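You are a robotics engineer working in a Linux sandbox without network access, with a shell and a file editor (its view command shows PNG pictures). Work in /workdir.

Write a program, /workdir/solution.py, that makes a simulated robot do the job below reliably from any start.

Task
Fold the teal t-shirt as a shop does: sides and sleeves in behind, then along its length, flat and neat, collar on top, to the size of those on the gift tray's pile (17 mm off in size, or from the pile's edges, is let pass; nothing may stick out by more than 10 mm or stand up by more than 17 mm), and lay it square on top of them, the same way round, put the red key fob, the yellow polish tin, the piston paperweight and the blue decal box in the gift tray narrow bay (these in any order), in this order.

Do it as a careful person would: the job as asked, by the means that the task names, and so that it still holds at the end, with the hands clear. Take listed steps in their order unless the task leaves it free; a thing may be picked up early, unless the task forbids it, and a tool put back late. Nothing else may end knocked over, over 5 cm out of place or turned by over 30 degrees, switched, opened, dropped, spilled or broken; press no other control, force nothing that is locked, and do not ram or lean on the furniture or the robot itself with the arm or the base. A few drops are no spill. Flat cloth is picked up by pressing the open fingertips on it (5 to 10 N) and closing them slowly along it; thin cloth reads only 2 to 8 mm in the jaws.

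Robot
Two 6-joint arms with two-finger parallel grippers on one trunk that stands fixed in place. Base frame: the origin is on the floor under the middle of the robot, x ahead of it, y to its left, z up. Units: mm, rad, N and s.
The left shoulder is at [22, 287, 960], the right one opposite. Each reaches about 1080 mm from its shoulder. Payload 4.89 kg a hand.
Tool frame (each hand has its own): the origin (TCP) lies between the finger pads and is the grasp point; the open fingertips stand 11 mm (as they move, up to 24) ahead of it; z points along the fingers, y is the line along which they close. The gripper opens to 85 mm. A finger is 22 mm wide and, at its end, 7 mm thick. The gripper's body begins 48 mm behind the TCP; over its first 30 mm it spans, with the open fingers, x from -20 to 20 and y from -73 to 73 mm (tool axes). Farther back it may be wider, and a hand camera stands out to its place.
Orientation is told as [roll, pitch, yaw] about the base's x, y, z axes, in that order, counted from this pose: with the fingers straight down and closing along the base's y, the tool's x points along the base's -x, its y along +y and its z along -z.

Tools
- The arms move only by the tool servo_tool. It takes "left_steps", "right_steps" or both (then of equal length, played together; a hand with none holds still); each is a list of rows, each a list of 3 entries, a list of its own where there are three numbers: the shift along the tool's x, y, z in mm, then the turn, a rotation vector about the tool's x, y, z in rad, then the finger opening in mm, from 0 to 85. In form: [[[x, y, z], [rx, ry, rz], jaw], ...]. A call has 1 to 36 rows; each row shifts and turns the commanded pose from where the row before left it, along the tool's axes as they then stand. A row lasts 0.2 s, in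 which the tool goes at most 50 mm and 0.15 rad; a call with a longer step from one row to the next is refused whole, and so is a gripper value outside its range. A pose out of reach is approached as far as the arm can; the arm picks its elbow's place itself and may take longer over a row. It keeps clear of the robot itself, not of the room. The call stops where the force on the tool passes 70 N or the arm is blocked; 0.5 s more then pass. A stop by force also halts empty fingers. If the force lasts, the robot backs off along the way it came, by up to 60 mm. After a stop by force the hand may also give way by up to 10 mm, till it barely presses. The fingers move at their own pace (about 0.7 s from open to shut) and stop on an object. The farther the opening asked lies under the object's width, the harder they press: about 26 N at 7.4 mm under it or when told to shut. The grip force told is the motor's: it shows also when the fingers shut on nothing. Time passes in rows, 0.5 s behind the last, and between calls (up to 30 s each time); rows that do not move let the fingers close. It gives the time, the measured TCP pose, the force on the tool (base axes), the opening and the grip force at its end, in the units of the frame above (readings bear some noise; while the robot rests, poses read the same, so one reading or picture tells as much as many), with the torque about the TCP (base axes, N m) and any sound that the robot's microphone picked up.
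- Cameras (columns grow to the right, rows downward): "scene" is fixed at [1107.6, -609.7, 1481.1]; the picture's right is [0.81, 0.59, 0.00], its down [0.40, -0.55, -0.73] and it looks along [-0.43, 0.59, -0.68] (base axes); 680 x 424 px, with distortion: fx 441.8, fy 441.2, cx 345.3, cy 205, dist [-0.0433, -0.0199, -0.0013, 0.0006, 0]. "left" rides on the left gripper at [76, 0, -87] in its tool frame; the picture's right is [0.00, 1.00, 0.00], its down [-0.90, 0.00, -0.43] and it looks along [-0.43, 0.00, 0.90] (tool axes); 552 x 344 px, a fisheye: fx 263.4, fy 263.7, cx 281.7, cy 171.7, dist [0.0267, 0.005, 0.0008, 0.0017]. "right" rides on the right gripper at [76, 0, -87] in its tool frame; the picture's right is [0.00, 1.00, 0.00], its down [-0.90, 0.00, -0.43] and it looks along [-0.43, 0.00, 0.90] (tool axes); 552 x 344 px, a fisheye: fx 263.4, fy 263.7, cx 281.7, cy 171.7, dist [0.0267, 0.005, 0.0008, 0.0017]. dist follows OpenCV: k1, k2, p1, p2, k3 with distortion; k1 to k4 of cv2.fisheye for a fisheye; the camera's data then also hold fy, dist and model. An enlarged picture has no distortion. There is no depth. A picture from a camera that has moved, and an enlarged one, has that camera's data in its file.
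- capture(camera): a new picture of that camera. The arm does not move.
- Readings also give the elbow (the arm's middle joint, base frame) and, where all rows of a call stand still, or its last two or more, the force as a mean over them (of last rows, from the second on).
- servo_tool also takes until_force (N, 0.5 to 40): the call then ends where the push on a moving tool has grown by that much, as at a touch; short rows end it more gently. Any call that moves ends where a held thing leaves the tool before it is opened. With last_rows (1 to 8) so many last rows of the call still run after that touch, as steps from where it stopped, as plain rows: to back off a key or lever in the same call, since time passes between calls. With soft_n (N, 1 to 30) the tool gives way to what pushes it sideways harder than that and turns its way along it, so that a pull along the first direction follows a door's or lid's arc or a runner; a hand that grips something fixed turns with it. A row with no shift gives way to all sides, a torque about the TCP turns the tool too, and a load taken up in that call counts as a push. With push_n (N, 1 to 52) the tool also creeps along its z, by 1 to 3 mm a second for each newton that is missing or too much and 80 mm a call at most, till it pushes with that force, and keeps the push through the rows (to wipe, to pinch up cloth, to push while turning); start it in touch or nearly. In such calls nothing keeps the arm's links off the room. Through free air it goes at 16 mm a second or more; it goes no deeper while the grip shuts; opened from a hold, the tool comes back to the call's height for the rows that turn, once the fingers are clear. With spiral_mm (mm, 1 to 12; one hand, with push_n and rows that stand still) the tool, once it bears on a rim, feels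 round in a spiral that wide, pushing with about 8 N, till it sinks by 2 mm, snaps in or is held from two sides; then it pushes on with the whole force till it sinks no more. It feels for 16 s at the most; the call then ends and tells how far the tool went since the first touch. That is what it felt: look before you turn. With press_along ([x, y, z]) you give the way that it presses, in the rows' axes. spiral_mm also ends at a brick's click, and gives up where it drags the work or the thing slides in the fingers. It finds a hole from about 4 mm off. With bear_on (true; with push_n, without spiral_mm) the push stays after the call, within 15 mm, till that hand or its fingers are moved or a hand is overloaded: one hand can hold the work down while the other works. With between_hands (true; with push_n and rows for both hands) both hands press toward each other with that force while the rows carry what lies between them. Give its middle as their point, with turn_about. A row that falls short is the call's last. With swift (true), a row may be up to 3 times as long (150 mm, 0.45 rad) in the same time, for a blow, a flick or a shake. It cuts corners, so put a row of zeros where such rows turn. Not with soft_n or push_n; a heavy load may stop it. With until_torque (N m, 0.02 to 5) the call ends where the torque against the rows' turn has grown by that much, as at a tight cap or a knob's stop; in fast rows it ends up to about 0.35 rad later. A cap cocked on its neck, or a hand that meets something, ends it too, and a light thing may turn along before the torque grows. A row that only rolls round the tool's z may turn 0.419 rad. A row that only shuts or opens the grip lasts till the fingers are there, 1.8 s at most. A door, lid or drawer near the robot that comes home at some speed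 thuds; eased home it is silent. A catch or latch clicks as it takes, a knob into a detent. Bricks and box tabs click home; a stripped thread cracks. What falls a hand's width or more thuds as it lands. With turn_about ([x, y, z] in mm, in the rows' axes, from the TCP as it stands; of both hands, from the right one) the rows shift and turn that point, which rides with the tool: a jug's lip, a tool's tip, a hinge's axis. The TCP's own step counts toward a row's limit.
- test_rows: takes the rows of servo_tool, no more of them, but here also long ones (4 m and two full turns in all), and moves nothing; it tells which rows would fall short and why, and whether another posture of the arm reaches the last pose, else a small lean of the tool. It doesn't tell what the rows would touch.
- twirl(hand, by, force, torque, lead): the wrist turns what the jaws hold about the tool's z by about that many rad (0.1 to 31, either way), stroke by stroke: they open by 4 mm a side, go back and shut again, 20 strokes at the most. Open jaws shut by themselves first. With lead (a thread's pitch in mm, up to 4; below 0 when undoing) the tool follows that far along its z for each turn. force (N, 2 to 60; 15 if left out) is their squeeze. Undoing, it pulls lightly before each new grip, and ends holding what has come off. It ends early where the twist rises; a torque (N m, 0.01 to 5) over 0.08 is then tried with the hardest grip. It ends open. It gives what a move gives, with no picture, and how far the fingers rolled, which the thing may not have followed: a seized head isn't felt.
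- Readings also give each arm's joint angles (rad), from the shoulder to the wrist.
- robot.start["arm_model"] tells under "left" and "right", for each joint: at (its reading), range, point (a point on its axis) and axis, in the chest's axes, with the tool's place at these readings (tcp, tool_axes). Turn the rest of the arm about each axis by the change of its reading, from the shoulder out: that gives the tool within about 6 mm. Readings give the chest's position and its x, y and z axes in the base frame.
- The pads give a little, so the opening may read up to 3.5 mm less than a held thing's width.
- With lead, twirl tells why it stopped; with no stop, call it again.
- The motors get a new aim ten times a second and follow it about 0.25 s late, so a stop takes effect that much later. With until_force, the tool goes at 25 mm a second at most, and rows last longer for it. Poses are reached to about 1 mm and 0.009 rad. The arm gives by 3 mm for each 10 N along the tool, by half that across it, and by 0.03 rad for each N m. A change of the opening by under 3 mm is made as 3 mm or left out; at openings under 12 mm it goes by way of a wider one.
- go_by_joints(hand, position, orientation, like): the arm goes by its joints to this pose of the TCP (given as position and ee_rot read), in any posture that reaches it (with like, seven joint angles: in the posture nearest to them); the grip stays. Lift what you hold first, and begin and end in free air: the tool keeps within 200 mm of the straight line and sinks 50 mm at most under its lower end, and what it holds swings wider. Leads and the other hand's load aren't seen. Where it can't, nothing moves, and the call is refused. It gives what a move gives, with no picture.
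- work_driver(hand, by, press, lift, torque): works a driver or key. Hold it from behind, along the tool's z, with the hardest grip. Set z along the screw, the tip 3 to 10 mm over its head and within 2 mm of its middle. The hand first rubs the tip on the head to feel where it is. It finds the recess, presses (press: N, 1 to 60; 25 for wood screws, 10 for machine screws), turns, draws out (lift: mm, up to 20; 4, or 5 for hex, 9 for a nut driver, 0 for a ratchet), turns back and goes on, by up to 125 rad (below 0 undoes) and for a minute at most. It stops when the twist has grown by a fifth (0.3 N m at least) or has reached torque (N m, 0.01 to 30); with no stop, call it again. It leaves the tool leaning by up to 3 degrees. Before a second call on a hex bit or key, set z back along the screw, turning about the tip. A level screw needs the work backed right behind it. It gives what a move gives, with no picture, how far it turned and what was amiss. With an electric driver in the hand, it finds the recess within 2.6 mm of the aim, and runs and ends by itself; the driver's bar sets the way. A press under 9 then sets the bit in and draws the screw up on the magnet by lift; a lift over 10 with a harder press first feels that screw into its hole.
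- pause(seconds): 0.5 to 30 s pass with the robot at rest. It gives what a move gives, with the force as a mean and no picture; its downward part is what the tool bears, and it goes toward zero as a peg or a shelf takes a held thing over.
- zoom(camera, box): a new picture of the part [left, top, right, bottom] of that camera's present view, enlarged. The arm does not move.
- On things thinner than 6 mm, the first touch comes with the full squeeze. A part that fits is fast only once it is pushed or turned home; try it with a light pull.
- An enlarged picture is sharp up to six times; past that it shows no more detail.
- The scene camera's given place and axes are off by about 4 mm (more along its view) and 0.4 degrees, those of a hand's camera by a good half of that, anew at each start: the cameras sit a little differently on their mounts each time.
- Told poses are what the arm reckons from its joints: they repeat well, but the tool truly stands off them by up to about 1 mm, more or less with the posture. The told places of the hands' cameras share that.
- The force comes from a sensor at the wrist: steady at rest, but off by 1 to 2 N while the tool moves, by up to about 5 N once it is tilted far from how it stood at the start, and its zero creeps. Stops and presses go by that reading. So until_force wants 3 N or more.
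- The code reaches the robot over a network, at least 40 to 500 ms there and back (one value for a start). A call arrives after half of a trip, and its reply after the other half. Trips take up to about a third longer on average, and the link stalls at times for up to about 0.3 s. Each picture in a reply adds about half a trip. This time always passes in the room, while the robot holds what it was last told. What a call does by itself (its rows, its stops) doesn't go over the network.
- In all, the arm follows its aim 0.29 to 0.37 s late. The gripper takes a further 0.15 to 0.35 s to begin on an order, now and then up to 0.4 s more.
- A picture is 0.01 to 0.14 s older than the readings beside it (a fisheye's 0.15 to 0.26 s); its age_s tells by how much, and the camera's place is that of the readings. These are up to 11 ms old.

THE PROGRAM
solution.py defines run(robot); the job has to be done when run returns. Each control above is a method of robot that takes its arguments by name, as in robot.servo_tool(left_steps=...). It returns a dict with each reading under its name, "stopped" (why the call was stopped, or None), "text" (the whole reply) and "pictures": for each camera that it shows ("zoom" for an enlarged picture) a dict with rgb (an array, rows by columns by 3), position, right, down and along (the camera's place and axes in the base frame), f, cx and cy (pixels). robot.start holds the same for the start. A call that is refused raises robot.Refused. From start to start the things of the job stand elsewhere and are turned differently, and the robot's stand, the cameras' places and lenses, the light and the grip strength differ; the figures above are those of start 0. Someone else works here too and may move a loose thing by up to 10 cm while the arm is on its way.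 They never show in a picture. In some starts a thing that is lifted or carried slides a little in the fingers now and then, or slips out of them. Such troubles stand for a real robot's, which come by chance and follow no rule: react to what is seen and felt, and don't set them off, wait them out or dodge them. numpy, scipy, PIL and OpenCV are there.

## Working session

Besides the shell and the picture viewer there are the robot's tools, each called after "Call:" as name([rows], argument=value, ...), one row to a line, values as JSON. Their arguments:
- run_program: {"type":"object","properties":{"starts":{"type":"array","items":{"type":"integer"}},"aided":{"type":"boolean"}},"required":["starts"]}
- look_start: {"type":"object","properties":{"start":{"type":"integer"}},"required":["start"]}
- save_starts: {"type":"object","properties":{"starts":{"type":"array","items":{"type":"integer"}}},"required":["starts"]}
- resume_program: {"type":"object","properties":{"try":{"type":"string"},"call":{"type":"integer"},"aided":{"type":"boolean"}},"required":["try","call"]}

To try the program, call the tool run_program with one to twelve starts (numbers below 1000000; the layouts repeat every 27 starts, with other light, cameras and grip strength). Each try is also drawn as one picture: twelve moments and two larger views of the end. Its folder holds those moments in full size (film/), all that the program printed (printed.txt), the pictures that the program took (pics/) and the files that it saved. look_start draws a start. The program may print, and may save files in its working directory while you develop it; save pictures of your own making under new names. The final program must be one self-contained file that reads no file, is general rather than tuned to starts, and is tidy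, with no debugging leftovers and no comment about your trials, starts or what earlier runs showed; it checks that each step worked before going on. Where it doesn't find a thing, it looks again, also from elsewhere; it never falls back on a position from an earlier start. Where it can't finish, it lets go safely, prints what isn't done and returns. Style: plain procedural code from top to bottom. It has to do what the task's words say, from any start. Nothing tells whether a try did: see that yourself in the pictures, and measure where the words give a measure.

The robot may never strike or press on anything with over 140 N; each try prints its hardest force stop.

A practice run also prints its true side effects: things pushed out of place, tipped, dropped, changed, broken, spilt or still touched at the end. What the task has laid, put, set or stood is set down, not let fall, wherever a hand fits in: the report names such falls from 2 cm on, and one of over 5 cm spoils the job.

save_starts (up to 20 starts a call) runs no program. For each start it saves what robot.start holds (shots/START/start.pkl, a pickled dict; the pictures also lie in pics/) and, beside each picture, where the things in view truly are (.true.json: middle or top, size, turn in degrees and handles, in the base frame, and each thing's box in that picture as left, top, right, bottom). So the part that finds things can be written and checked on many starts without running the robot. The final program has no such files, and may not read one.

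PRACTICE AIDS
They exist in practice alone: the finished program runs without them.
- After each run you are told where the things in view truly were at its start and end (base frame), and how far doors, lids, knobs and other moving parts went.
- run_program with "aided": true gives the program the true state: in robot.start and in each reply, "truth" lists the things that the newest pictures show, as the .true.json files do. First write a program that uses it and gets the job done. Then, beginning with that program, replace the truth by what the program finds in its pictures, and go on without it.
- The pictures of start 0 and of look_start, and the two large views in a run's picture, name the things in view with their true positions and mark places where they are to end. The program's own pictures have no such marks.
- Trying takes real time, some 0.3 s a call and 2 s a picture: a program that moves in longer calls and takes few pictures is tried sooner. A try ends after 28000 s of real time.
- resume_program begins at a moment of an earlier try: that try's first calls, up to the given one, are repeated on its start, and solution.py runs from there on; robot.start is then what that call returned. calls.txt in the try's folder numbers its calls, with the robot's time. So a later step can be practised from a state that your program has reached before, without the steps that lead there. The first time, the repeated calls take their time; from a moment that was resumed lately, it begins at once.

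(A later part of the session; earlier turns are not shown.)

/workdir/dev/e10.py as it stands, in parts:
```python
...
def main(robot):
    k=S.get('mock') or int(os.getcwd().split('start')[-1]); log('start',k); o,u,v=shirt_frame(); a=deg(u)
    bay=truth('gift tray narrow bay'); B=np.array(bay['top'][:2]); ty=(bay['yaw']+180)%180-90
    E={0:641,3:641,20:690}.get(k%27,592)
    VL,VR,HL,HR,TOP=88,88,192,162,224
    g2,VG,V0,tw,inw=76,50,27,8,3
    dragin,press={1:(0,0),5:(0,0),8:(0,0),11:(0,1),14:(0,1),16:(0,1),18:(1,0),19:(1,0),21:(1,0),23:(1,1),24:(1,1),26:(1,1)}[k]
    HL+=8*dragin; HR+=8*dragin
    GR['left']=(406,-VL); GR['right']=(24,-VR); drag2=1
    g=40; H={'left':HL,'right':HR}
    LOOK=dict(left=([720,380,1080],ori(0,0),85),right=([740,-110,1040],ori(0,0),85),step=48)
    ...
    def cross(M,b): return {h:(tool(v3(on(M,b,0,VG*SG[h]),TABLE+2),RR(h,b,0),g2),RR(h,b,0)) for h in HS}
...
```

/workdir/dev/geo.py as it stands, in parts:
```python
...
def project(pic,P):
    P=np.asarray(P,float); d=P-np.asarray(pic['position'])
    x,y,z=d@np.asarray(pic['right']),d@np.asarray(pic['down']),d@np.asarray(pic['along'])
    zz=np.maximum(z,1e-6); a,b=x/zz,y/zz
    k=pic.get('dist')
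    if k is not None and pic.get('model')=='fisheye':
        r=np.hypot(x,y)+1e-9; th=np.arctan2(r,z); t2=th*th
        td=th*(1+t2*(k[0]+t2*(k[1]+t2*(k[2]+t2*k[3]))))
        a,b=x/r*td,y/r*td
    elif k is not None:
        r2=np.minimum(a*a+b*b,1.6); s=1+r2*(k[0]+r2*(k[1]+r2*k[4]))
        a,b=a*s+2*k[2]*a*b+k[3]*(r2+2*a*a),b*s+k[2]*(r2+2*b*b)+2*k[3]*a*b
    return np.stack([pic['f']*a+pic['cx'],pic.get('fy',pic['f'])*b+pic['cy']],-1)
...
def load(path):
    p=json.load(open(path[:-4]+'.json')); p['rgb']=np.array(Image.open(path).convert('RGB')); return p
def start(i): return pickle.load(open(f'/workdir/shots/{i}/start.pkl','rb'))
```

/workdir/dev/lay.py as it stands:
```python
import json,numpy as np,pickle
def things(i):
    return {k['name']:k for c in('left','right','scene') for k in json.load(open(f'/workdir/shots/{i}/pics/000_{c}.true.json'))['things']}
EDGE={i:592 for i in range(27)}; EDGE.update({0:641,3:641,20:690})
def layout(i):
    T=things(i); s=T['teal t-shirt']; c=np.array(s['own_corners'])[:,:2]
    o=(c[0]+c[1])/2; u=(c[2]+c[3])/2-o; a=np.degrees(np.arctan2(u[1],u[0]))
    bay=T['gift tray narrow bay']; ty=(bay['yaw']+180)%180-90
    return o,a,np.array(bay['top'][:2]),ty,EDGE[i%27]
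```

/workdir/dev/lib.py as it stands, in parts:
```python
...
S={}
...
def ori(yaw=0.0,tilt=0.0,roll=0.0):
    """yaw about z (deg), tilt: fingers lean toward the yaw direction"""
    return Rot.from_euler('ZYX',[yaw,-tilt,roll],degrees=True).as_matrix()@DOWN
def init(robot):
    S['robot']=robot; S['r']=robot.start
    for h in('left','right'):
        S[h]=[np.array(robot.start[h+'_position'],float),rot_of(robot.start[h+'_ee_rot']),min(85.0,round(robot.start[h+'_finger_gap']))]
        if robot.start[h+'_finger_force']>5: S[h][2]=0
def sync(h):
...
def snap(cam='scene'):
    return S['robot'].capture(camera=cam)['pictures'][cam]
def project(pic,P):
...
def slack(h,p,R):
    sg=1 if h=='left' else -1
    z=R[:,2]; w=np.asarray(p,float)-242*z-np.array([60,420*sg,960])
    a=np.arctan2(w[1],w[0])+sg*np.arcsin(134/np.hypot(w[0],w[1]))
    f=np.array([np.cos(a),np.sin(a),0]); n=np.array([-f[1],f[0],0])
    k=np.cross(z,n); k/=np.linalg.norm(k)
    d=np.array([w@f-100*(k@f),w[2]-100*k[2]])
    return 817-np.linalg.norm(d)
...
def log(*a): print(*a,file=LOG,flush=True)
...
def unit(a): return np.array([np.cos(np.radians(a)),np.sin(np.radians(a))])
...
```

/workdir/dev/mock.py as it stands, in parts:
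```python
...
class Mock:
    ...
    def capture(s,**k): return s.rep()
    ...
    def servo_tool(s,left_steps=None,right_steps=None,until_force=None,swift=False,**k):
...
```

View /workdir/dev/o.png

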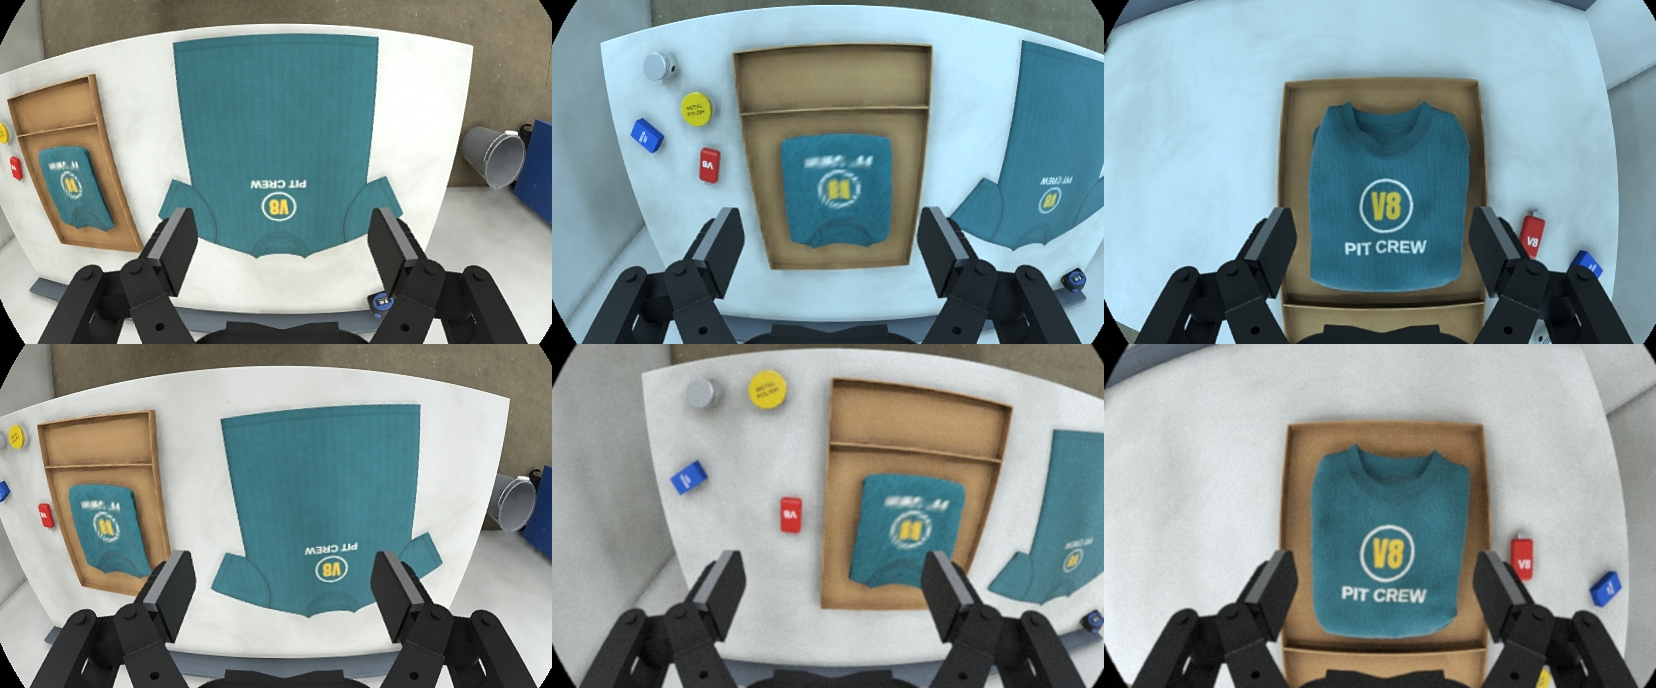

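```bash
cd /workdir/dev; cat > t11.py <<'E'
exec(open('lib.py').read())
from lay import layout,things
import geo
r=geo.start(0); m=r['arm_model']['right']; print([j['range'] for j in (m['joints'] if isinstance(m,dict) and 'joints' in m else m)])
SG={'left':1,'right':-1}
def on(o,a,u,v): return o+unit(a)*u+unit(a+90)*v
def poly(t):
    c=np.array(t['centre'][:2]); sx,sy=t['size'][:2]
    if sx==sy: return np.array([c+unit(a)*sx/2 for a in range(0,360,6)])
    K=[on(c,t['yaw'],i*sx/2,j*sy/2) for i,j in((1,1),(1,-1),(-1,-1),(-1,1))]
    return np.vstack([np.linspace(K[i],K[(i+1)%4],60) for i in range(4)])
out=[]
for k in range(27):
    o,a,B,ty,E=layout(k); pc=B+198*unit(ty); T=things(k)
    RR=lambda h:Rot.from_euler('ZY',[ty,-60],degrees=True).as_matrix()@ori(-90*SG[h],36)
    p=150
    while min(slack(h,np.r_[on(pc,ty,p,47*SG[h]),765+210]-RR(h)[:,2]*24,RR(h)) for h in SG)<15: p-=2
    P=[poly(T[n]) for n in('piston paperweight','yellow polish tin','blue decal box','red key fob') if n in T]
    tray=poly(dict(centre=on(B,ty,155,0),size=[404,280],yaw=ty))
    d=lambda A,Bq:np.linalg.norm(A[:,None]-Bq,axis=2).min()
    out.append((k,p,int(min(d(P[i],P[j]) for i in range(len(P)) for j in range(i))),int(min(d(q,tray) for q in P))))
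print(out)
E
python3 t11.py
```

```text
Traceback (most recent call last):
  File "/workdir/dev/t11.py", line 4, in <module>
    r=geo.start(0); m=r['arm_model']['right']; print([j['range'] for j in (m['joints'] if isinstance(m,dict) and 'joints' in m else m)])
                                                      ~^^^^^^^^^
TypeError: string indices must be integers, not 'str'
```

```bash
cd /workdir/dev; sed -i "s/print(\[j\['range'\].*/print({k:v for k,v in m.items() if k=='range'} or m)/" t11.py; python3 t11.py | cut -c1-900
```

```text
{'range': [[-2.96706, 2.96706], [-1.65806, 1.95477], [0.0, 0.0], [0.03491, 2.86234], [-1.15192, 4.76475], [-2.96706, 2.96706], [-3.05433, 3.05433]]}
[(0, 102, 50, 47), (1, 150, 22, 40), (2, 90, 28, 37), (3, 28, 48, 43), (4, 88, 29, 75), (5, 150, 39, 44), (6, 96, 41, 73), (7, 122, 45, 21), (8, 150, 28, 23), (9, 100, 21, 42), (10, 92, 26, 34), (11, 124, 32, 34), (12, 114, 25, 37), (13, 32, 34, 35), (14, 150, 26, 84), (15, 108, 33, 67), (16, 150, 47, 31), (17, 86, 41, 19), (18, 142, 48, 52), (19, 150, 40, 50), (20, 80, 44, 45), (21, 142, 37, 47), (22, 94, 29, 58), (23, 150, 46, 34), (24, 150, 55, 60), (25, 112, 44, 45), (26, 150, 32, 28)]
```

```bash
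cd /workdir/dev; cat > main.py <<'E'
"""Fold the t-shirt onto the gift tray's pile, then put four small things in the narrow bay.

Lengths are in mm and angles in degrees.  A pose on the table is (x, y, bearing); (u, v) are the
distances along that bearing and to its left.  A hand's aim is (position, axes, jaw).
"""
from itertools import product, zip_longest

import cv2
import numpy as np
from scipy import ndimage, optimize
from scipy.spatial.transform import Rotation

HANDS = ('left', 'right')
SIDE = {'left': 1, 'right': -1}
UP = np.array([0.0, 0.0, 1.0])
OPEN = 85

TABLE = 740.0
BAY_FLOOR = TABLE + 4
PILE_TOP = TABLE + 25
TRAY_HALF = (202, 140)
BAY_HALF = (43, 136)
BAY_FROM_TRAY = -155
PILE_HALF = (114, 94)
SHIRT_LENGTH = 451

# Side folds: where the hands pinch the flat shirt, and how high they are when they turn back.
SIDE_GRIP = {'left': (406, -83), 'right': (24, -88)}
SIDE_TILT = {'left': 38, 'right': 42}
SIDE_TURN = {'left': 192, 'right': 176}
SIDE_JAW = 40

# Cross fold: the crease lies this far below the collar, and is pinched this far from its middle.
CREASE = 224
CREASE_GRIP = 50
CREASE_JAW = 76
HANGING = CREASE + 3 - CREASE_JAW / 2
LAY_FROM, LAY_TO = 116, -90

state = {}
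aim = {}


class Trouble(Exception):
    """A step went wrong in a way that the program cannot put right."""


# ---------------------------------------------------------------- geometry

def heading(angle):
    return np.array([np.cos(np.radians(angle)), np.sin(np.radians(angle)), 0.0])


def spot(pose, u=0.0, v=0.0, z=0.0):
    """Base-frame point(s) at (u, v) from a pose, at height z."""
    return (np.array([pose[0], pose[1], 0.0]) + np.multiply.outer(u, heading(pose[2]))
            + np.multiply.outer(v, heading(pose[2] + 90)) + np.multiply.outer(z, UP))


def shifted(pose, u=0.0, v=0.0, turn=0.0):
    return np.array([*spot(pose, u, v)[:2], pose[2] + turn])


def local(pose, points):
    """The (u, v) of base-frame point(s) as seen from a pose."""
    offset = points - spot(pose)
    return offset @ heading(pose[2]), offset @ heading(pose[2] + 90)


def hand_axes(yaw=0.0, tilt=0.0):
    """Tool axes with the fingers down, leaning by tilt toward the bearing yaw."""
    return Rotation.from_euler('ZY', [yaw, -tilt], degrees=True).as_matrix() @ np.diag([-1, 1, -1])


def tips_at(point, axes, jaw):
    """The aim that puts the lowest edge of the fingertips at a point."""
    ahead = np.sqrt(57 ** 2 - (jaw / 2 - 5) ** 2) - 32.8 + 0.9 * jaw / OPEN
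    return point - axes[:, 2] * ahead + UP * 9 * abs(axes[2, 0]), axes, jaw


def arm_links(hand, position, axes):
    """The arm's spare reach at a tool pose, and its links as (end, end, radius)."""
    across, along = axes[:, 0], axes[:, 2]
    shoulder = np.array([60.0, 420.0 * SIDE[hand], 960.0])
    wrist = position - 242 * along
    span = wrist - shoulder
    bearing = np.degrees(np.arctan2(span[1], span[0])
                         + SIDE[hand] * np.arcsin(134 / np.hypot(span[0], span[1])))
    out, inward = heading(bearing), heading(bearing - 90 * SIDE[hand])
    offset = np.cross(along, heading(bearing + 90))
    offset /= np.linalg.norm(offset)
    far, high = (span - 100 * offset) @ out, (span - 100 * offset)[2]
    length = min(np.hypot(far, high), 816.9)
    rise = np.arctan2(high, far) + np.arccos((425 ** 2 + length ** 2 - 392 ** 2) / (850 * length))
    elbow = shoulder + 425 * (np.cos(rise) * out + np.sin(rise) * UP)
    fore = shoulder + far * out + high * UP
    return 817 - np.hypot(far, high), [
        (shoulder + 138 * inward, elbow + 138 * inward, 50),
        (elbow + 27 * inward, elbow + 147 * inward, 55),
        (elbow + 7 * inward, fore + 7 * inward, 38),
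        (fore - 13 * inward, fore + 127 * inward, 40),
        (wrist - 110 * offset, wrist + 10 * offset, 40),
        (wrist - 20 * along, position - 95 * along, 42),
        (position - 95 * along, position + 15 * along, 22),
        (position - 120 * along, position + 80 * across - 90 * along, 24),
        (position - 110 * along, position - 50 * across - 105 * along, 28)]


def spare_reach(aims):
    return min(arm_links(hand, *aims[hand][:2])[0] for hand in HANDS if hand in aims)


def arm_gap(aims):
    """The least distance between the two arms."""
    left, right = (arm_links(hand, *aims[hand][:2])[1] for hand in HANDS)
    gaps = []
    for (a, b, radius), (c, d, other) in product(left, right):
        points = np.linspace(a, b, 24) - c
        share = np.clip(points @ (d - c) / ((d - c) @ (d - c)), 0, 1)
        gaps.append(np.linalg.norm(points - np.outer(share, d - c), axis=1).min() - radius - other)
    return min(gaps)


# ---------------------------------------------------------------- moving

def reading(hand, name):
    return state['reply'][f'{hand}_{name}']


def aim_where_it_is(hand, jaw):
    axes = Rotation.from_euler('xyz', reading(hand, 'ee_rot')).as_matrix() @ hand_axes()
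    aim[hand] = (np.array(reading(hand, 'position'), float), axes, jaw)


def move(*stops, **options):
    """Go in straight lines through the stops.

    A stop holds an aim for each hand that moves (None keeps a part of it), and may ask for a
    longest step or a least number of rows.  Returns why the robot stopped early, or None.
    """
    hands = [hand for hand in HANDS if any(hand in stop for stop in stops)]
    path = {hand: [aim[hand]] for hand in hands}
    for stop in stops:
        legs, rows = {}, stop.get('rows', 1)
        for hand in hands:
            start = path[hand][-1]
            end = [a if b is None else b for a, b in zip_longest(start, stop.get(hand, ()))]
            shift = end[0] - start[0]
            turn = Rotation.from_matrix(start[1].T @ end[1]).as_rotvec()
            legs[hand] = start, shift, turn, end[2]
            rows = max(rows, int(np.ceil(np.linalg.norm(shift) / stop.get('step', 48))),
                       int(np.ceil(np.linalg.norm(turn) / 0.14)))
        for hand, (start, shift, turn, jaw) in legs.items():
            for share in np.arange(1, rows + 1) / rows:
                axes = start[1] @ Rotation.from_rotvec(turn * share).as_matrix()
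                path[hand].append((start[0] + shift * share, axes, jaw))
    for first in range(0, len(path[hands[0]]) - 1, 36):
        part = {hand: path[hand][first:first + 37] for hand in hands}
        steps = {f'{hand}_steps': [[(a[1].T @ (b[0] - a[0])).tolist(),
                                    Rotation.from_matrix(a[1].T @ b[1]).as_rotvec().tolist(),
                                    float(b[2])] for a, b in zip(part[hand], part[hand][1:])]
                 for hand in hands}
        state['reply'] = state['robot'].servo_tool(**steps, **options)
        aim.update({hand: part[hand][-1] for hand in hands})
        stopped = state['reply']['stopped']
        miss = max(np.linalg.norm(reading(hand, 'position') - aim[hand][0]) for hand in hands)
        if stopped or miss > 13:
            for hand in hands:
                aim_where_it_is(hand, aim[hand][2])
            return stopped or 'a hand fell short of its aim'
    return None


def move_surely(*stops):
    stopped = move(*stops)
    if stopped:
        raise Trouble(stopped)


def nudged(shift, hands=HANDS, jaw=None, **pace):
    """A stop at which the hands stand by shift away from their present aims."""
    return dict({hand: (aim[hand][0] + shift, None, jaw) for hand in hands}, **pace)


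def feel_down(hand, depth, force=4):
    """Lower a hand by depth at most; tells whether it touched something."""
    return bool(move(nudged(-UP * depth, [hand], step=4), until_force=force))


# ---------------------------------------------------------------- seeing

def mirrored(half):
    return np.array(half + [(u, -v) for u, v in half[::-1]], float)


def oblong(half_length, half_width):
    return mirrored([(half_length, half_width), (-half_length, half_width)])


def disc(radius):
    return np.array([radius * heading(angle)[:2] for angle in range(0, 360, 15)])


# For each thing: its colour, its outline (anticlockwise) and the heights of its sides.
LOOKS = {
    't-shirt': ('teal', mirrored([(437, 12), (440, 36), (451, 54), (441, 64), (409, 143),
                                  (340, 258), (245, 208), (262, 167), (0, 167)]), 1, 3),
    'gift tray': ('brown', oblong(*TRAY_HALF), 0, 22),
    'pile': ('teal', mirrored([(90, 20), (101, 55), (85, 88), (-20, 88), (-104, 83), (-113, 70)]),
             10, 20),
    'piston paperweight': ('grey', disc(21), 0, 39),
    'yellow polish tin': ('yellow', disc(26.5), 14, 22),
    'blue decal box': ('blue', oblong(28, 17), 0, 20),
    'red key fob': ('red', oblong(30, 17), 2, 15),
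}
SMALL_THINGS = ('piston paperweight', 'yellow polish tin', 'blue decal box', 'red key fob')

# What an open finger hides in its hand's picture, in pixels from the picture's centre.
FINGER_IN_PICTURE = np.array([(118, 26), (78, 26), (76, 72), (104, 122), (100, 138), (0, 138),
                              (0, 200), (290, 200), (222, 92), (190, 78), (156, 82)])


def prepared(picture):
    """A hand's picture, with its colours relative to the table's white and its clear part."""
    rgb = cv2.GaussianBlur(np.asarray(picture['rgb'], np.float32), (0, 0), 0.7)
    centre = np.array([picture['cx'], picture['cy']])
    clear = np.zeros(rgb.shape[:2], np.uint8)
    cv2.circle(clear, tuple(int(c) for c in centre), int(1.05 * picture['f']), 1, -1)
    for side in (1, -1):
        cv2.fillPoly(clear, [np.int32(centre + FINGER_IN_PICTURE * (side, 1))], 0)
    pale = np.where(clear, rgb.min(axis=2), 0)
    low, high = np.percentile(pale[clear > 0], (82, 97))
    white = np.median(rgb[(pale >= low) & (pale <= high)], axis=0)
    return dict(picture, colour=rgb / white, clear=np.float32(clear))


def look(hand, position=None, axes=None):
    """Take a picture with a hand's camera, from a new place if one is given."""
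    if position is not None:
        move_surely({hand: (np.array(position, float), axes, OPEN)}, {'rows': 2})
    return prepared(state['robot'].capture(camera=hand)['pictures'][hand])


def sample(picture, layer, points):
    """A layer of a fisheye picture at a grid of base-frame points; 0 outside of it."""
    rays = points - np.asarray(picture['position'])
    x, y, z = (rays @ np.asarray(picture[axis]) for axis in ('right', 'down', 'along'))
    off_axis = np.hypot(x, y) + 1e-9
    angle = np.arctan2(off_axis, z)
    scale = angle * np.polyval([*picture['dist'][3::-1], 1], angle ** 2) / off_axis
    return cv2.remap(layer, np.float32(picture['f'] * x * scale + picture['cx']),
                     np.float32(picture['fy'] * y * scale + picture['cy']), cv2.INTER_LINEAR)


def from_above(picture, layer, pose, half_length, half_width, z, pitch=1):
    """A layer as a map of the plane at height z, with its u and v."""
    u, v = np.meshgrid(np.arange(-half_length, half_length + 1, pitch),
                       np.arange(-half_width, half_width + 1, pitch), indexing='ij')
    return sample(picture, layer, spot(pose, u, v, z)), u, v


def evidence(picture, colour):
    """1 where the picture has this colour, -1 where it has not, 0 where it is hidden."""
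    r, g, b = cv2.split(picture['colour'])
    top = picture['colour'].max(axis=2) + 0.03
    score = {'teal': np.minimum(np.minimum(g, b) - r - 0.22 * top, g - 0.62 * b),
             'brown': np.minimum(r - b - 0.24 * top, r - g - 0.06 * top),
             'red': r - np.maximum(g, b) - 0.48 * top,
             'yellow': np.minimum(r, g) - b - 0.46 * top,
             'blue': b - np.maximum(r, g) - 0.3 * top}[colour]
    return np.clip(score / (0.08 * top), -1, 1) * picture['clear']


def rim(outline, spacing=3):
    """Evenly spaced points on an outline, with their outward normals."""
    points, normals = [], []
    for a, b in zip(outline, np.roll(outline, -1, axis=0)):
        length = np.linalg.norm(b - a)
        count = int(np.ceil(length / spacing))
        points += [a + (b - a) * (i + 0.5) / count for i in range(count)]
        normals += [np.array([b[1] - a[1], a[0] - b[0]]) / length] * count
    return np.array(points), np.array(normals)


def find_coloured(picture, name, near, radius, turns):
    """Match a thing's outline to its colour: over the whole area first, then closely."""
    colour, outline, low, high = LOOKS[name]
    layer = evidence(picture, colour)
    size = np.linalg.norm(outline, axis=1).max()
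    pitch = 4 if size > 60 else 2
    half = int(size / pitch) + 5
    span = int(radius / pitch + half) * pitch
    view, u, v = from_above(picture, layer, near, span, span, TABLE + (low + high) / 2, pitch)
    best, guess = -np.inf, None
    for turn in turns:
        inside = np.zeros((2 * half + 1, 2 * half + 1), np.uint8)
        corners = spot((0, 0, turn), *outline.T)[:, 1::-1] / pitch + half
        cv2.fillPoly(inside, [np.int32(np.round(corners * 16))], 1, shift=4)
        inner = inside - cv2.erode(inside, np.ones((7, 7)))
        outer = cv2.dilate(inside, np.ones((7, 7))) - inside
        match = cv2.matchTemplate(view, np.float32(inner / inner.sum() - outer / outer.sum()),
                                  cv2.TM_CCORR)
        i, j = np.unravel_index(match.argmax(), match.shape)
        if match[i, j] > best:
            best, guess = match[i, j], shifted(near, u[i + half, 0], v[0, j + half], turn)

    points, normals = rim(outline, max(2, size / 50))
    depths = np.array([0.7, 2, 3.5, 5, 7]) * pitch / 3

    def contrast(pose):
        edge, out = spot(pose, *points.T), spot((0, 0, pose[2]), *normals.T)
        facing = ((picture['position'] - edge) * out).sum(axis=1) > 0
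        edge[:, 2] = TABLE + np.where(facing, low, high)
        band = np.multiply.outer(depths, out)
        return sample(picture, layer, edge - band) - sample(picture, layer, edge + band)

    simplex = guess + np.vstack([np.zeros(3), np.diag([pitch, pitch, 60 * pitch / size])])
    pose = optimize.minimize(lambda pose: -contrast(pose).mean(), guess, method='Nelder-Mead',
                             options={'initial_simplex': simplex, 'xatol': 0.1}).x
    return pose, contrast(pose)[-2].mean() / 2


def find_grey(picture, name, near, radius):
    """Find a round grey thing by the sharp circle of its plain top."""
    _, outline, _, high = LOOKS[name]
    size = int(outline.max())
    span = int(radius) + size + 8
    view, u, v = from_above(picture, picture['colour'], near, span, span, TABLE + high)
    clear = from_above(picture, picture['clear'], near, span, span, TABLE + high)[0]
    slope_u, slope_v = np.gradient(cv2.GaussianBlur(np.log(view.mean(axis=2) + 0.05), (0, 0), 1.0))
    ring = np.zeros(u.shape)
    for cos, sin, _ in map(heading, range(0, 360, 10)):
        crossing = np.abs(slope_u * cos + slope_v * sin) - np.abs(slope_v * cos - slope_u * sin)
        ring += np.roll(np.clip(crossing / 0.02, -1, 1), (-round(size * cos), -round(size * sin)),
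                        axis=(0, 1)) / 36
    grey = (np.ptp(view, axis=2) < 0.25 * view.max(axis=2)) & (view.mean(axis=2) > 0.4)
    ring *= ndimage.uniform_filter(np.float32(grey) * clear, int(1.4 * size)) > 0.95
    ring *= np.maximum(np.abs(u), np.abs(v)) <= radius
    best = np.unravel_index(ring.argmax(), ring.shape)
    return shifted(near, u[best], v[best]), ring[best]


def find(picture, name, near, radius, turn=None):
    """A thing's pose within radius (and turn) of the pose near, or None if it is not seen."""
    colour, outline = LOOKS[name][:2]
    if colour == 'grey':
        pose, match = find_grey(picture, name, near, radius)
        return pose if match > 0.42 else None
    if turn is not None:
        turns = np.arange(-turn, turn + 1, 3)
    else:
        turns = np.arange(-90, 90, 10) if len(outline) == 4 else [0]
    pose, match = find_coloured(picture, name, near, radius, turns)
    return pose if match > 0.66 else None


def search(hand, name, near, radius, turn, places):
    """Look for a thing from one place after another; gives its pose and the picture."""
    for place in places:
        picture = look(hand, place, hand_axes())
        pose = find(picture, name, near, radius, turn)
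        if pose is not None:
            return pose, picture
    raise Trouble(f'the {name} is not to be found')


def table_edge(picture, shirt):
    """The x of the table's near edge, in front of the shirt."""
    centre = (shirt[0] - 60, shirt[1], 0)
    view, u, _ = from_above(picture, picture['colour'].min(axis=2), centre, 140, 200, TABLE)
    pale = ndimage.minimum_filter1d(view > 0.6, 5, axis=0)
    return centre[0] + np.median(u[pale.argmax(axis=0), 0]) - 2


def cloth_from_above(picture, pose, half_length, half_width, z):
    """The largest teal patch about a pose as a mask, with its u and v."""
    view, u, v = from_above(picture, evidence(picture, 'teal'), pose, half_length, half_width, z)
    patches, count = ndimage.label(ndimage.binary_opening(view > 0, iterations=2))
    if not count:
        raise Trouble('the t-shirt is not where it was laid')
    largest = np.bincount(patches[patches > 0]).argmax()
    return ndimage.binary_fill_holes(patches == largest), u, v


def see_tray(tray):
    """The poses of the tray and of its pile, seen from straight before the tray."""
    for _ in range(3):
        places = [spot(tray, u, 0, TABLE + z) for u, z in ((-110, 300), (-190, 360), (-150, 400))]
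        seen, picture = search('right', 'gift tray', tray, 130, 18, places)
        pile = find(picture, 'pile', shifted(seen, 43), 30, 3)
        if pile is not None and np.linalg.norm(seen[:2] - tray[:2]) < 30:
            return seen, np.array([*pile[:2], seen[2]])
        tray = seen
    raise Trouble('the pile in the tray is not to be found')


# ---------------------------------------------------------------- folding

def pinch(grips, thickness):
    """Press both hands' open fingertips on the cloth, and shut them along it."""
    for press in (0.7, 1.5, 2.2):
        move_surely({hand: (p + UP * 50, axes, jaw) for hand, (p, axes, jaw) in grips.items()},
                    dict({hand: (grips[hand][0] + UP * (thickness + 5),) for hand in HANDS},
                         step=25))
        for hand in HANDS:
            feel_down(hand, thickness + 13)
        move_surely(nudged(-UP * press), nudged(-UP * press, jaw=0))
        if holds_cloth():
            return
        move_surely(dict({hand: (None, None, grips[hand][2]) for hand in HANDS}, rows=3))
    raise Trouble('the fingers get no hold of the t-shirt')


def holds_cloth():
    return all(reading(hand, 'finger_gap') > 1.6 for hand in HANDS)


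def carry_cloth(*stops):
    move_surely(*stops)
    if not holds_cloth():
        raise Trouble('the t-shirt slipped out of the fingers')


def side_grips(shirt, height=2):
    """Aims at the shirt's shoulder and hem, on the line of its right side fold."""
    line = np.subtract(SIDE_GRIP['left'], SIDE_GRIP['right'])
    yaw = shirt[2] + np.degrees(np.arctan2(line[1], line[0]))
    return {hand: tips_at(spot(shirt, *SIDE_GRIP[hand], TABLE + height),
                          hand_axes(yaw, SIDE_TILT[hand]), SIDE_JAW) for hand in HANDS}


def side_grip_margin(shirt):
    return min(min(spare_reach(grips) - 15, arm_gap(grips) - 35)
               for grips in (side_grips(shirt), side_grips(shirt, 60)))


def plan_drag(shirt, tray, edge):
    """The poses of a hand that drags the flat shirt by its hem until both hands can grip it."""
    press = (50, -20)
    path = [shifted(shirt, *press)]
    while len(path) < 70 and side_grip_margin(shirt) < 20:
        room = local(tray, spot(shirt, *LOOKS['t-shirt'][1].T))[1].min() - TRAY_HALF[1]
        step = np.array([np.clip(edge + 26 - spot(shirt, *SIDE_GRIP['right'])[0], -4, 0),
                         -4 if room > 12 else 0, 0])
        if np.abs(step).max() < 1:
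            break
        lever = spot(path[-1]) - spot(shirt, 240)
        step[2] = np.degrees(np.cross(lever, step)[2] / (165 ** 2 + lever @ lever))
        path.append(path[-1] + step)
        shirt = shifted(path[-1], -press[0], -press[1])
    return path, shirt


def see_shirt(near, radius):
    places = [spot((*near[:2], 0), u, v, TABLE + z)
              for u, v, z in ((70, 0, 340), (20, 60, 400), (120, -50, 380))]
    return search('left', 't-shirt', near, radius, 33, places)


def bring_in_reach(shirt, tray, edge):
    """Slide the flat shirt to where both hands reach it, and give its pose there."""
    for _ in range(3):
        path, end = plan_drag(shirt, tray, edge)
        if len(path) < 4 or (side_grip_margin(shirt) > 8 and state.get('dragged')):
            break
        axes = hand_axes(shirt[2])
        move_surely({'left': tips_at(spot(path[0], z=TABLE + 60), axes, OPEN)},
                    {'left': tips_at(spot(path[0], z=TABLE + 9), axes, OPEN), 'step': 25})
        feel_down('left', 15)
        z = aim['left'][0][2]
        move_surely(*[{'left': (spot(pose, z=z), hand_axes(pose[2]))} for pose in path[::-3][::-1]])
        move_surely(nudged(UP * 40, ['left']))
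        shirt, _ = see_shirt(end, 130)
        state['dragged'] = True
    if side_grip_margin(shirt) < -12:
        raise Trouble('the t-shirt cannot be brought within reach of both hands')
    return shirt


def crease_grips(crease, z, pitch=0.0, twist=0.0, jaw=0):
    """Aims on the crease, the hands leaning toward each other.

    Pitch swings the fingers forward.  Twist (0 to 1) rolls the hands inward, which keeps the
    hanging side folds from spreading.
    """
    swing = Rotation.from_euler('ZY', [crease[2], -pitch], degrees=True).as_matrix()
    return {hand: tips_at(spot(crease, 0, (CREASE_GRIP - 4 * twist) * SIDE[hand], z),
                          swing @ hand_axes(-90 * SIDE[hand], 27 + 9 * twist), jaw)
            for hand in HANDS}


def fold_sides(shirt, tray, edge):
    """Hang the shirt from its right fold line, and lay it down in an S.

    The left side lands first and the front is laid back over it; the right side hangs from the
    fingers and ends behind too.  Gives the pose of the crease that is to come.
    """
    move_surely({'left': (spot(shirt, 300, -60, TABLE + 210), hand_axes(shirt[2], 38), SIDE_JAW),
                 'right': (np.array([560, -50, TABLE + 210]), hand_axes(shirt[2], 42), SIDE_JAW)})
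    pinch(side_grips(shirt), 2)
    tray_corner = spot(tray, -TRAY_HALF[0], TRAY_HALF[1])
    turning = (min(edge + 15, 630), max(375, tray_corner[1] + 230), 10)
    apart = np.linalg.norm(np.subtract(SIDE_GRIP['left'], SIDE_GRIP['right'])) + 1

    def held(u, left, right, rolls, **pace):
        """The hands at their (v, height), the cloth taut between them and rolled about it."""
        hem = spot(turning, u, right[0], TABLE + right[1])
        line = spot(turning, u, left[0], TABLE + left[1]) - hem
        line = (line + heading(turning[2]) * np.sqrt(apart ** 2 - line @ line)) / apart
        yaw, rise = np.degrees([np.arctan2(line[1], line[0]), np.arcsin(line[2])])
        for hand, point, roll in zip(HANDS, (hem + line * apart, hem), rolls):
            rolled = Rotation.from_rotvec(line * np.radians(roll)).as_matrix()
            pace[hand] = tips_at(point, rolled @ hand_axes(yaw, SIDE_TILT[hand] + rise), 0)
        return pace

    left, right = SIDE_TURN['left'], SIDE_TURN['right']
    carry_cloth(nudged(np.array([-5, 10, 50]), step=17),
                held(-60, (-140, 220), (-140, 220), (-5, 22), step=30),
                held(-70, (-180, 365), (-180, 365), (-5, 22), step=30), {'rows': 14})
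    carry_cloth(held(-50, (-175, 345), (-175, 345), (-5, 24), rows=2),
                held(-15, (-130, left + 70), (-130, right + 82), (-10, 30), step=18),
                held(0, (-50, left), (-50, right), (-10, 33), step=18),
                held(0, (0, left), (0, right), (-10, 33), step=18),
                held(0, (-20, left - 18), (-20, right - 18), (-8, 33), rows=2),
                held(0, (54 - left, 54), (54 - right, 54), (8, 22), step=15),
                held(0, (15 - left, 15), (15 - right, 15), (14, 18), step=15),
                held(0, (-15 - left, 10), (-15 - right, 10), (14, 18), step=10))

    hem = shifted(turning, 0, -37 - right, -1 - np.degrees((left - right) / apart))
    crease = shifted(hem, SHIRT_LENGTH - CREASE - 36, 95)
    pull = 0
    while pull < 120 and spare_reach(crease_grips(shifted(crease, -pull), TABLE + 52)) < 28:
        pull += 5
    ahead, aside = heading(turning[2]), heading(turning[2] + 90)
    carry_cloth(nudged(-heading(crease[2]) * pull - aside * 5, step=14))
    move_surely(nudged(-aside * 11 + UP * 3.5, jaw=26), {'rows': 2},
                nudged(-aside * 16 - ahead * 20 + UP * 60, rows=3),
                {'left': (spot(crease, -pull, 0, TABLE + 320), hand_axes(crease[2]), OPEN),
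                 'right': (spot(tray, -110, 0, TABLE + 300), hand_axes(), OPEN)})
    return shifted(crease, -pull)


def see_strip(crease):
    """Check that the side folds made a strip of the pile's width, and find its crease."""
    picture = look('left', spot(crease, z=TABLE + 320), hand_axes(crease[2]))
    cloth, u, v = cloth_from_above(picture, crease, 300, 150, TABLE + 12)
    rows = np.flatnonzero((u[:, 0] > -40) & (u[:, 0] < 180) & cloth.any(axis=1))
    if len(rows) < 150 or abs(np.median(cloth[rows].sum(axis=1)) - 2 * PILE_HALF[1]) > 45:
        raise Trouble('the sides of the t-shirt did not fold in')
    middles = [(v[row, cloth[row]].min() + v[row, cloth[row]].max()) / 2 for row in rows]
    slope, middle = np.polyfit(u[rows, 0], middles, 1)
    on_left = v > middle + slope * CREASE
    along = (u[cloth & on_left].max() + u[cloth & ~on_left].max()) / 2 - CREASE
    return shifted(crease, along, middle + slope * along, np.degrees(np.arctan(slope)))


def lay_start(pile):
    """How far along the pile both hands reach with the shirt hanging from them."""
    start = LAY_FROM
    while spare_reach(crease_grips(shifted(pile, start), PILE_TOP + HANGING + 20, 60, 1)) < 14:
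        start -= 2
    return start


def slide_tray(tray, shift):
    """Take the tray by its near wall, and slide it over the table."""
    axes = hand_axes(tray[2] + 90)
    wall = spot(tray, 2 - TRAY_HALF[0], 0, BAY_FLOOR + 6)
    move_surely({'right': tips_at(wall + UP * 110, axes, 26)},
                {'right': tips_at(wall + UP * 20, axes, 26), 'step': 30})
    if feel_down('right', 20, 6):
        raise Trouble('something is in the way at the wall of the tray')
    move_surely(nudged(0, ['right'], jaw=0), nudged(shift, ['right'], step=10), {'rows': 2})
    move_surely(nudged(0, ['right'], jaw=26), nudged(UP * 110, ['right'], step=30))
    return tray + shift


def fold_onto_pile(crease, pile):
    """Lift the strip by its crease, so that it folds, and lay it on the pile, collar first."""
    grips = crease_grips(crease, TABLE + 2, jaw=CREASE_JAW)
    move_surely({'left': (spot(crease, -40, 130, TABLE + 190), *grips['left'][1:]),
                 'right': (spot(crease, -80, -170, TABLE + 190), *grips['right'][1:])})
    pinch(grips, 14)
    carry_cloth(dict(crease_grips(shifted(crease, -2, -2), TABLE + 48, 3, 0.3), step=14),
                dict(crease_grips(shifted(crease, -15, -15), TABLE + 135, 15, 1), step=20),
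                dict(crease_grips(shifted(crease, -40, -40), TABLE + 265, 30, 1), step=25),
                {'rows': 2})

    def over_pile(u, height, pitch, twist, **pace):
        return dict(crease_grips(shifted(pile, u), PILE_TOP + height, pitch, twist), **pace)

    start = lay_start(pile)
    carry_cloth(over_pile(start, HANGING + 28, 60, 1, step=32), {'rows': 8})
    carry_cloth(over_pile(start, HANGING + 6, 60, 1, rows=2),
                over_pile(LAY_FROM - 100, HANGING - 86, 57, 1, step=16),
                over_pile(LAY_TO + 30, 28, 52, 0.2, step=16),
                over_pile(LAY_TO, 12, 50, 0, step=10))
    ahead = heading(pile[2])
    loose = ahead * 6 + UP * 7
    move_surely(nudged(loose, jaw=30), {'rows': 2},
                nudged(loose - ahead * 48 + UP * 28, rows=4),
                nudged(loose - ahead * 80 + UP * 150, step=40),
                {'left': (np.array([600, 400, TABLE + 260]), hand_axes(-30, 10), OPEN),
                 'right': (spot(pile, -70, 0, TABLE + 160), hand_axes(180, -38), 70)})


def pat_flat(pile):
    """Press the air out of the folded shirt, from its crease to its collar."""
    axes = hand_axes(180, -38)
    stops = []
    for u, v, height in ((-100, -36, 5), (-100, 36, 5), (-70, 20, 9), (-70, -20, 9), (-35, -30, 9),
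                         (-35, 30, 9), (0, 15, 9), (0, -15, 9), (35, -30, 9), (35, 30, 9),
                         (62, 22, 8), (62, -22, 8)):
        above = {'right': tips_at(spot(pile, u, v, PILE_TOP + 47), axes, 70)}
        down = {'right': tips_at(spot(pile, u, v, PILE_TOP + height), axes, 70), 'rows': 3}
        if min(spare_reach(above), spare_reach(down)) > 12:
            stops += [above, down, {}, above, {}]
    move_surely(*stops)


def check_shirt(pile):
    """Say so if the folded shirt's edges are not those of the pile."""
    picture = look('right', spot(pile, -45, 0, TABLE + 240), hand_axes(180, -32))
    cloth, u, v = cloth_from_above(picture, pile, 155, 140, PILE_TOP + 16)
    edges = np.array([[-u[cloth].min(), -v[cloth].min()], [u[cloth].max(), v[cloth].max()]])
    off = max(np.abs(edges - PILE_HALF).max(), np.abs((edges - PILE_HALF).sum(axis=0)).max())
    if off > 17:
        print(f'Not quite done: the folded t-shirt is {off:.0f} mm off the size or edges of the pile.')


def do_shirt(shirt, tray, edge):
    """Fold the shirt onto the pile; a tray that is too far off is drawn near and put back."""
    shirt = bring_in_reach(shirt, tray, edge)
    crease = fold_sides(shirt, tray, edge)
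    tray, pile = see_tray(tray)
    home = tray
    if lay_start(pile) < LAY_FROM - 10:
        shift = np.zeros(3)
        while lay_start(pile + shift) < LAY_FROM:
            shift += 3 * heading(tray[2] + 165)
        tray, pile = see_tray(slide_tray(tray, shift))
    fold_onto_pile(see_strip(crease), pile)
    pat_flat(pile)
    check_shirt(pile)
    if tray is not home:
        tray = slide_tray(tray, spot(home) - spot(tray))
    return tray


# ---------------------------------------------------------------- the small things

def outline_of(name, pose):
    return spot(pose, *rim(LOOKS[name][1])[0].T)


def finger_room(pose, width, obstacles):
    """How far the fingers may open on each side of a thing, closing across its bearing."""
    u, v = local(pose, obstacles)
    return np.min(np.abs(v[np.abs(u) < 16]), initial=100) - width / 2 - 10


def in_bay(name, pose, bay):
    u, v = local(bay, outline_of(name, pose))
    return np.abs(u).max() < BAY_HALF[0] + 4 and np.abs(v).max() < BAY_HALF[1] + 4


def survey(tray, things):
    """Look over the tray and the table beside it until all the small things are seen."""
    seen = {}
    area = shifted(tray, -30, -150)
    for u, v, z in ((-120, -270, 290), (-200, -200, 330), (-20, -300, 300), (-130, -60, 330),
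                    (-150, -400, 300), (-100, 100, 330)):
        place = spot(tray, u, v, TABLE + z)
        picture = look('right', place, hand_axes())
        for name in set(things) - set(seen):
            pose = find(picture, name, area, 340)
            if pose is not None:
                seen[name] = pose
        if len(seen) == len(things):
            break
    return seen


def plan_grip(name, pose, obstacles):
    """The pose, tilt and spare finger room of the best grip on a thing."""
    outline = LOOKS[name][1]
    width = np.ptp(outline[:, 1])
    yaws = pose[2] + 180 * np.arange(-2, 3) if len(outline) == 4 else np.arange(-90, 91, 10)
    choices = []
    for yaw, tilt in product(yaws, (0, 12, -12, 24, -24)):
        grip = np.array([*pose[:2], yaw])
        room = min(finger_room(grip, width, obstacles), 12)
        spare = spare_reach({'right': (spot(grip, z=TABLE + 60), hand_axes(yaw, tilt))})
        if abs(yaw) < 140 and spare > 15:
            choices.append((room - abs(tilt) / 4 - abs(yaw) / 60, grip, tilt, room))
    if not choices:
        raise Trouble(f'the {name} is out of reach')
    return max(choices, key=lambda choice: choice[0])[1:]


def free_slot(name, bay, stowed):
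    """The leftmost place in the bay with room for a thing and the fingers beside it."""
    half = np.ptp(LOOKS[name][1][:, 1]) / 2
    wall = BAY_HALF[1] + (11 if LOOKS[name][3] > 30 else 0)
    taken = [(wall, np.inf), (-np.inf, -wall)]
    for other, pose in stowed.items():
        v = local(bay, outline_of(other, pose))[1]
        spare = 5 if LOOKS[other][3] > 30 else 0
        taken.append((v.min() - spare, v.max() + spare))
    places = np.arange(BAY_HALF[1], -BAY_HALF[1], -1)
    gaps = np.min([np.maximum(low - places, places - high) for low, high in taken], axis=0) - half
    return shifted(bay, 0, places[np.minimum(gaps, 22).argmax()])


def pick_up(name, grip, tilt, room):
    """Grip a thing where it lies; gives the height of the tool above its underside, or None."""
    width, high = np.ptp(LOOKS[name][1][:, 1]), LOOKS[name][3]
    jaw = width + 2 * np.clip(room - 2, 4, 10)
    axes = hand_axes(grip[2], tilt)
    tips = max(5, high - 20)
    down = tips_at(spot(grip, z=TABLE + tips), axes, width)[0]
    move_surely({'right': (down + UP * 60, axes, jaw)},
                {'right': (down + UP * (high + 6 - tips),), 'step': 25})
    if not feel_down('right', high + 6 - tips, 6):
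        move_surely(nudged(0, ['right'], jaw=width - 10))
        if abs(reading('right', 'finger_gap') - width + 1) < 5:
            return down[2] - TABLE
    move_surely(nudged(0, ['right'], jaw=jaw), nudged(UP * 60, ['right'], step=30))
    return None


def put_in_bay(name, slot, tray, tilt, grip_height):
    """Carry the held thing, low and round the pile, to its slot and set it down."""
    width = np.ptp(LOOKS[name][1][:, 1])
    z = TABLE + 40 + grip_height
    axes = hand_axes(slot[2], tilt)
    u, v = local(tray, aim['right'][0])
    stops = [{'right': (np.array([*aim['right'][0][:2], z]),), 'step': 15}]
    if u > BAY_FROM_TRAY + 20:
        stops.append({'right': (spot(tray, BAY_FROM_TRAY, min(v, -TRAY_HALF[1] - 40), z), axes),
                      'step': 30})
    stops += [{'right': (spot(slot, z=z), axes), 'step': 30}, {}]
    if not move(*stops) and reading('right', 'finger_gap') > width - 6:
        feel_down('right', TABLE + 46 - BAY_FLOOR)
    move_surely(nudged(0, ['right'], jaw=width + 9), {}, nudged(UP * 60, ['right'], step=20))


def stow(name, things, tray):
    """Put one thing in the bay; looks afresh before every grip and after every setting down."""
    bay = shifted(tray, BAY_FROM_TRAY)
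    for _ in range(8):
        pose = None
        if name in things:
            above = spot((*things[name][:2], 0), -10, 0, TABLE + 150)
            while spare_reach({'right': (above, hand_axes())}) < 20:
                above[0] -= 10
            picture = look('right', above, hand_axes())
            pose = find(picture, name, things[name], 130)
        if pose is None:
            things.pop(name, None)
            things.update(survey(tray, SMALL_THINGS))
            continue
        moved = np.linalg.norm(pose[:2] - things[name][:2]) > 30
        things[name] = pose
        if in_bay(name, pose, bay):
            return
        if moved:
            continue
        others = {}
        for other in set(things) - {name}:
            seen = find(picture, other, things[other], 110)
            others[other] = things[other] = things[other] if seen is None else seen
        obstacles = np.vstack([outline_of('gift tray', tray)]
                              + [outline_of(*other) for other in others.items()])
        grip, tilt, room = plan_grip(name, pose, obstacles)
        grip_height = pick_up(name, grip, tilt, room)
        if grip_height is not None:
            stowed = {other: at for other, at in others.items() if in_bay(other, at, bay)}
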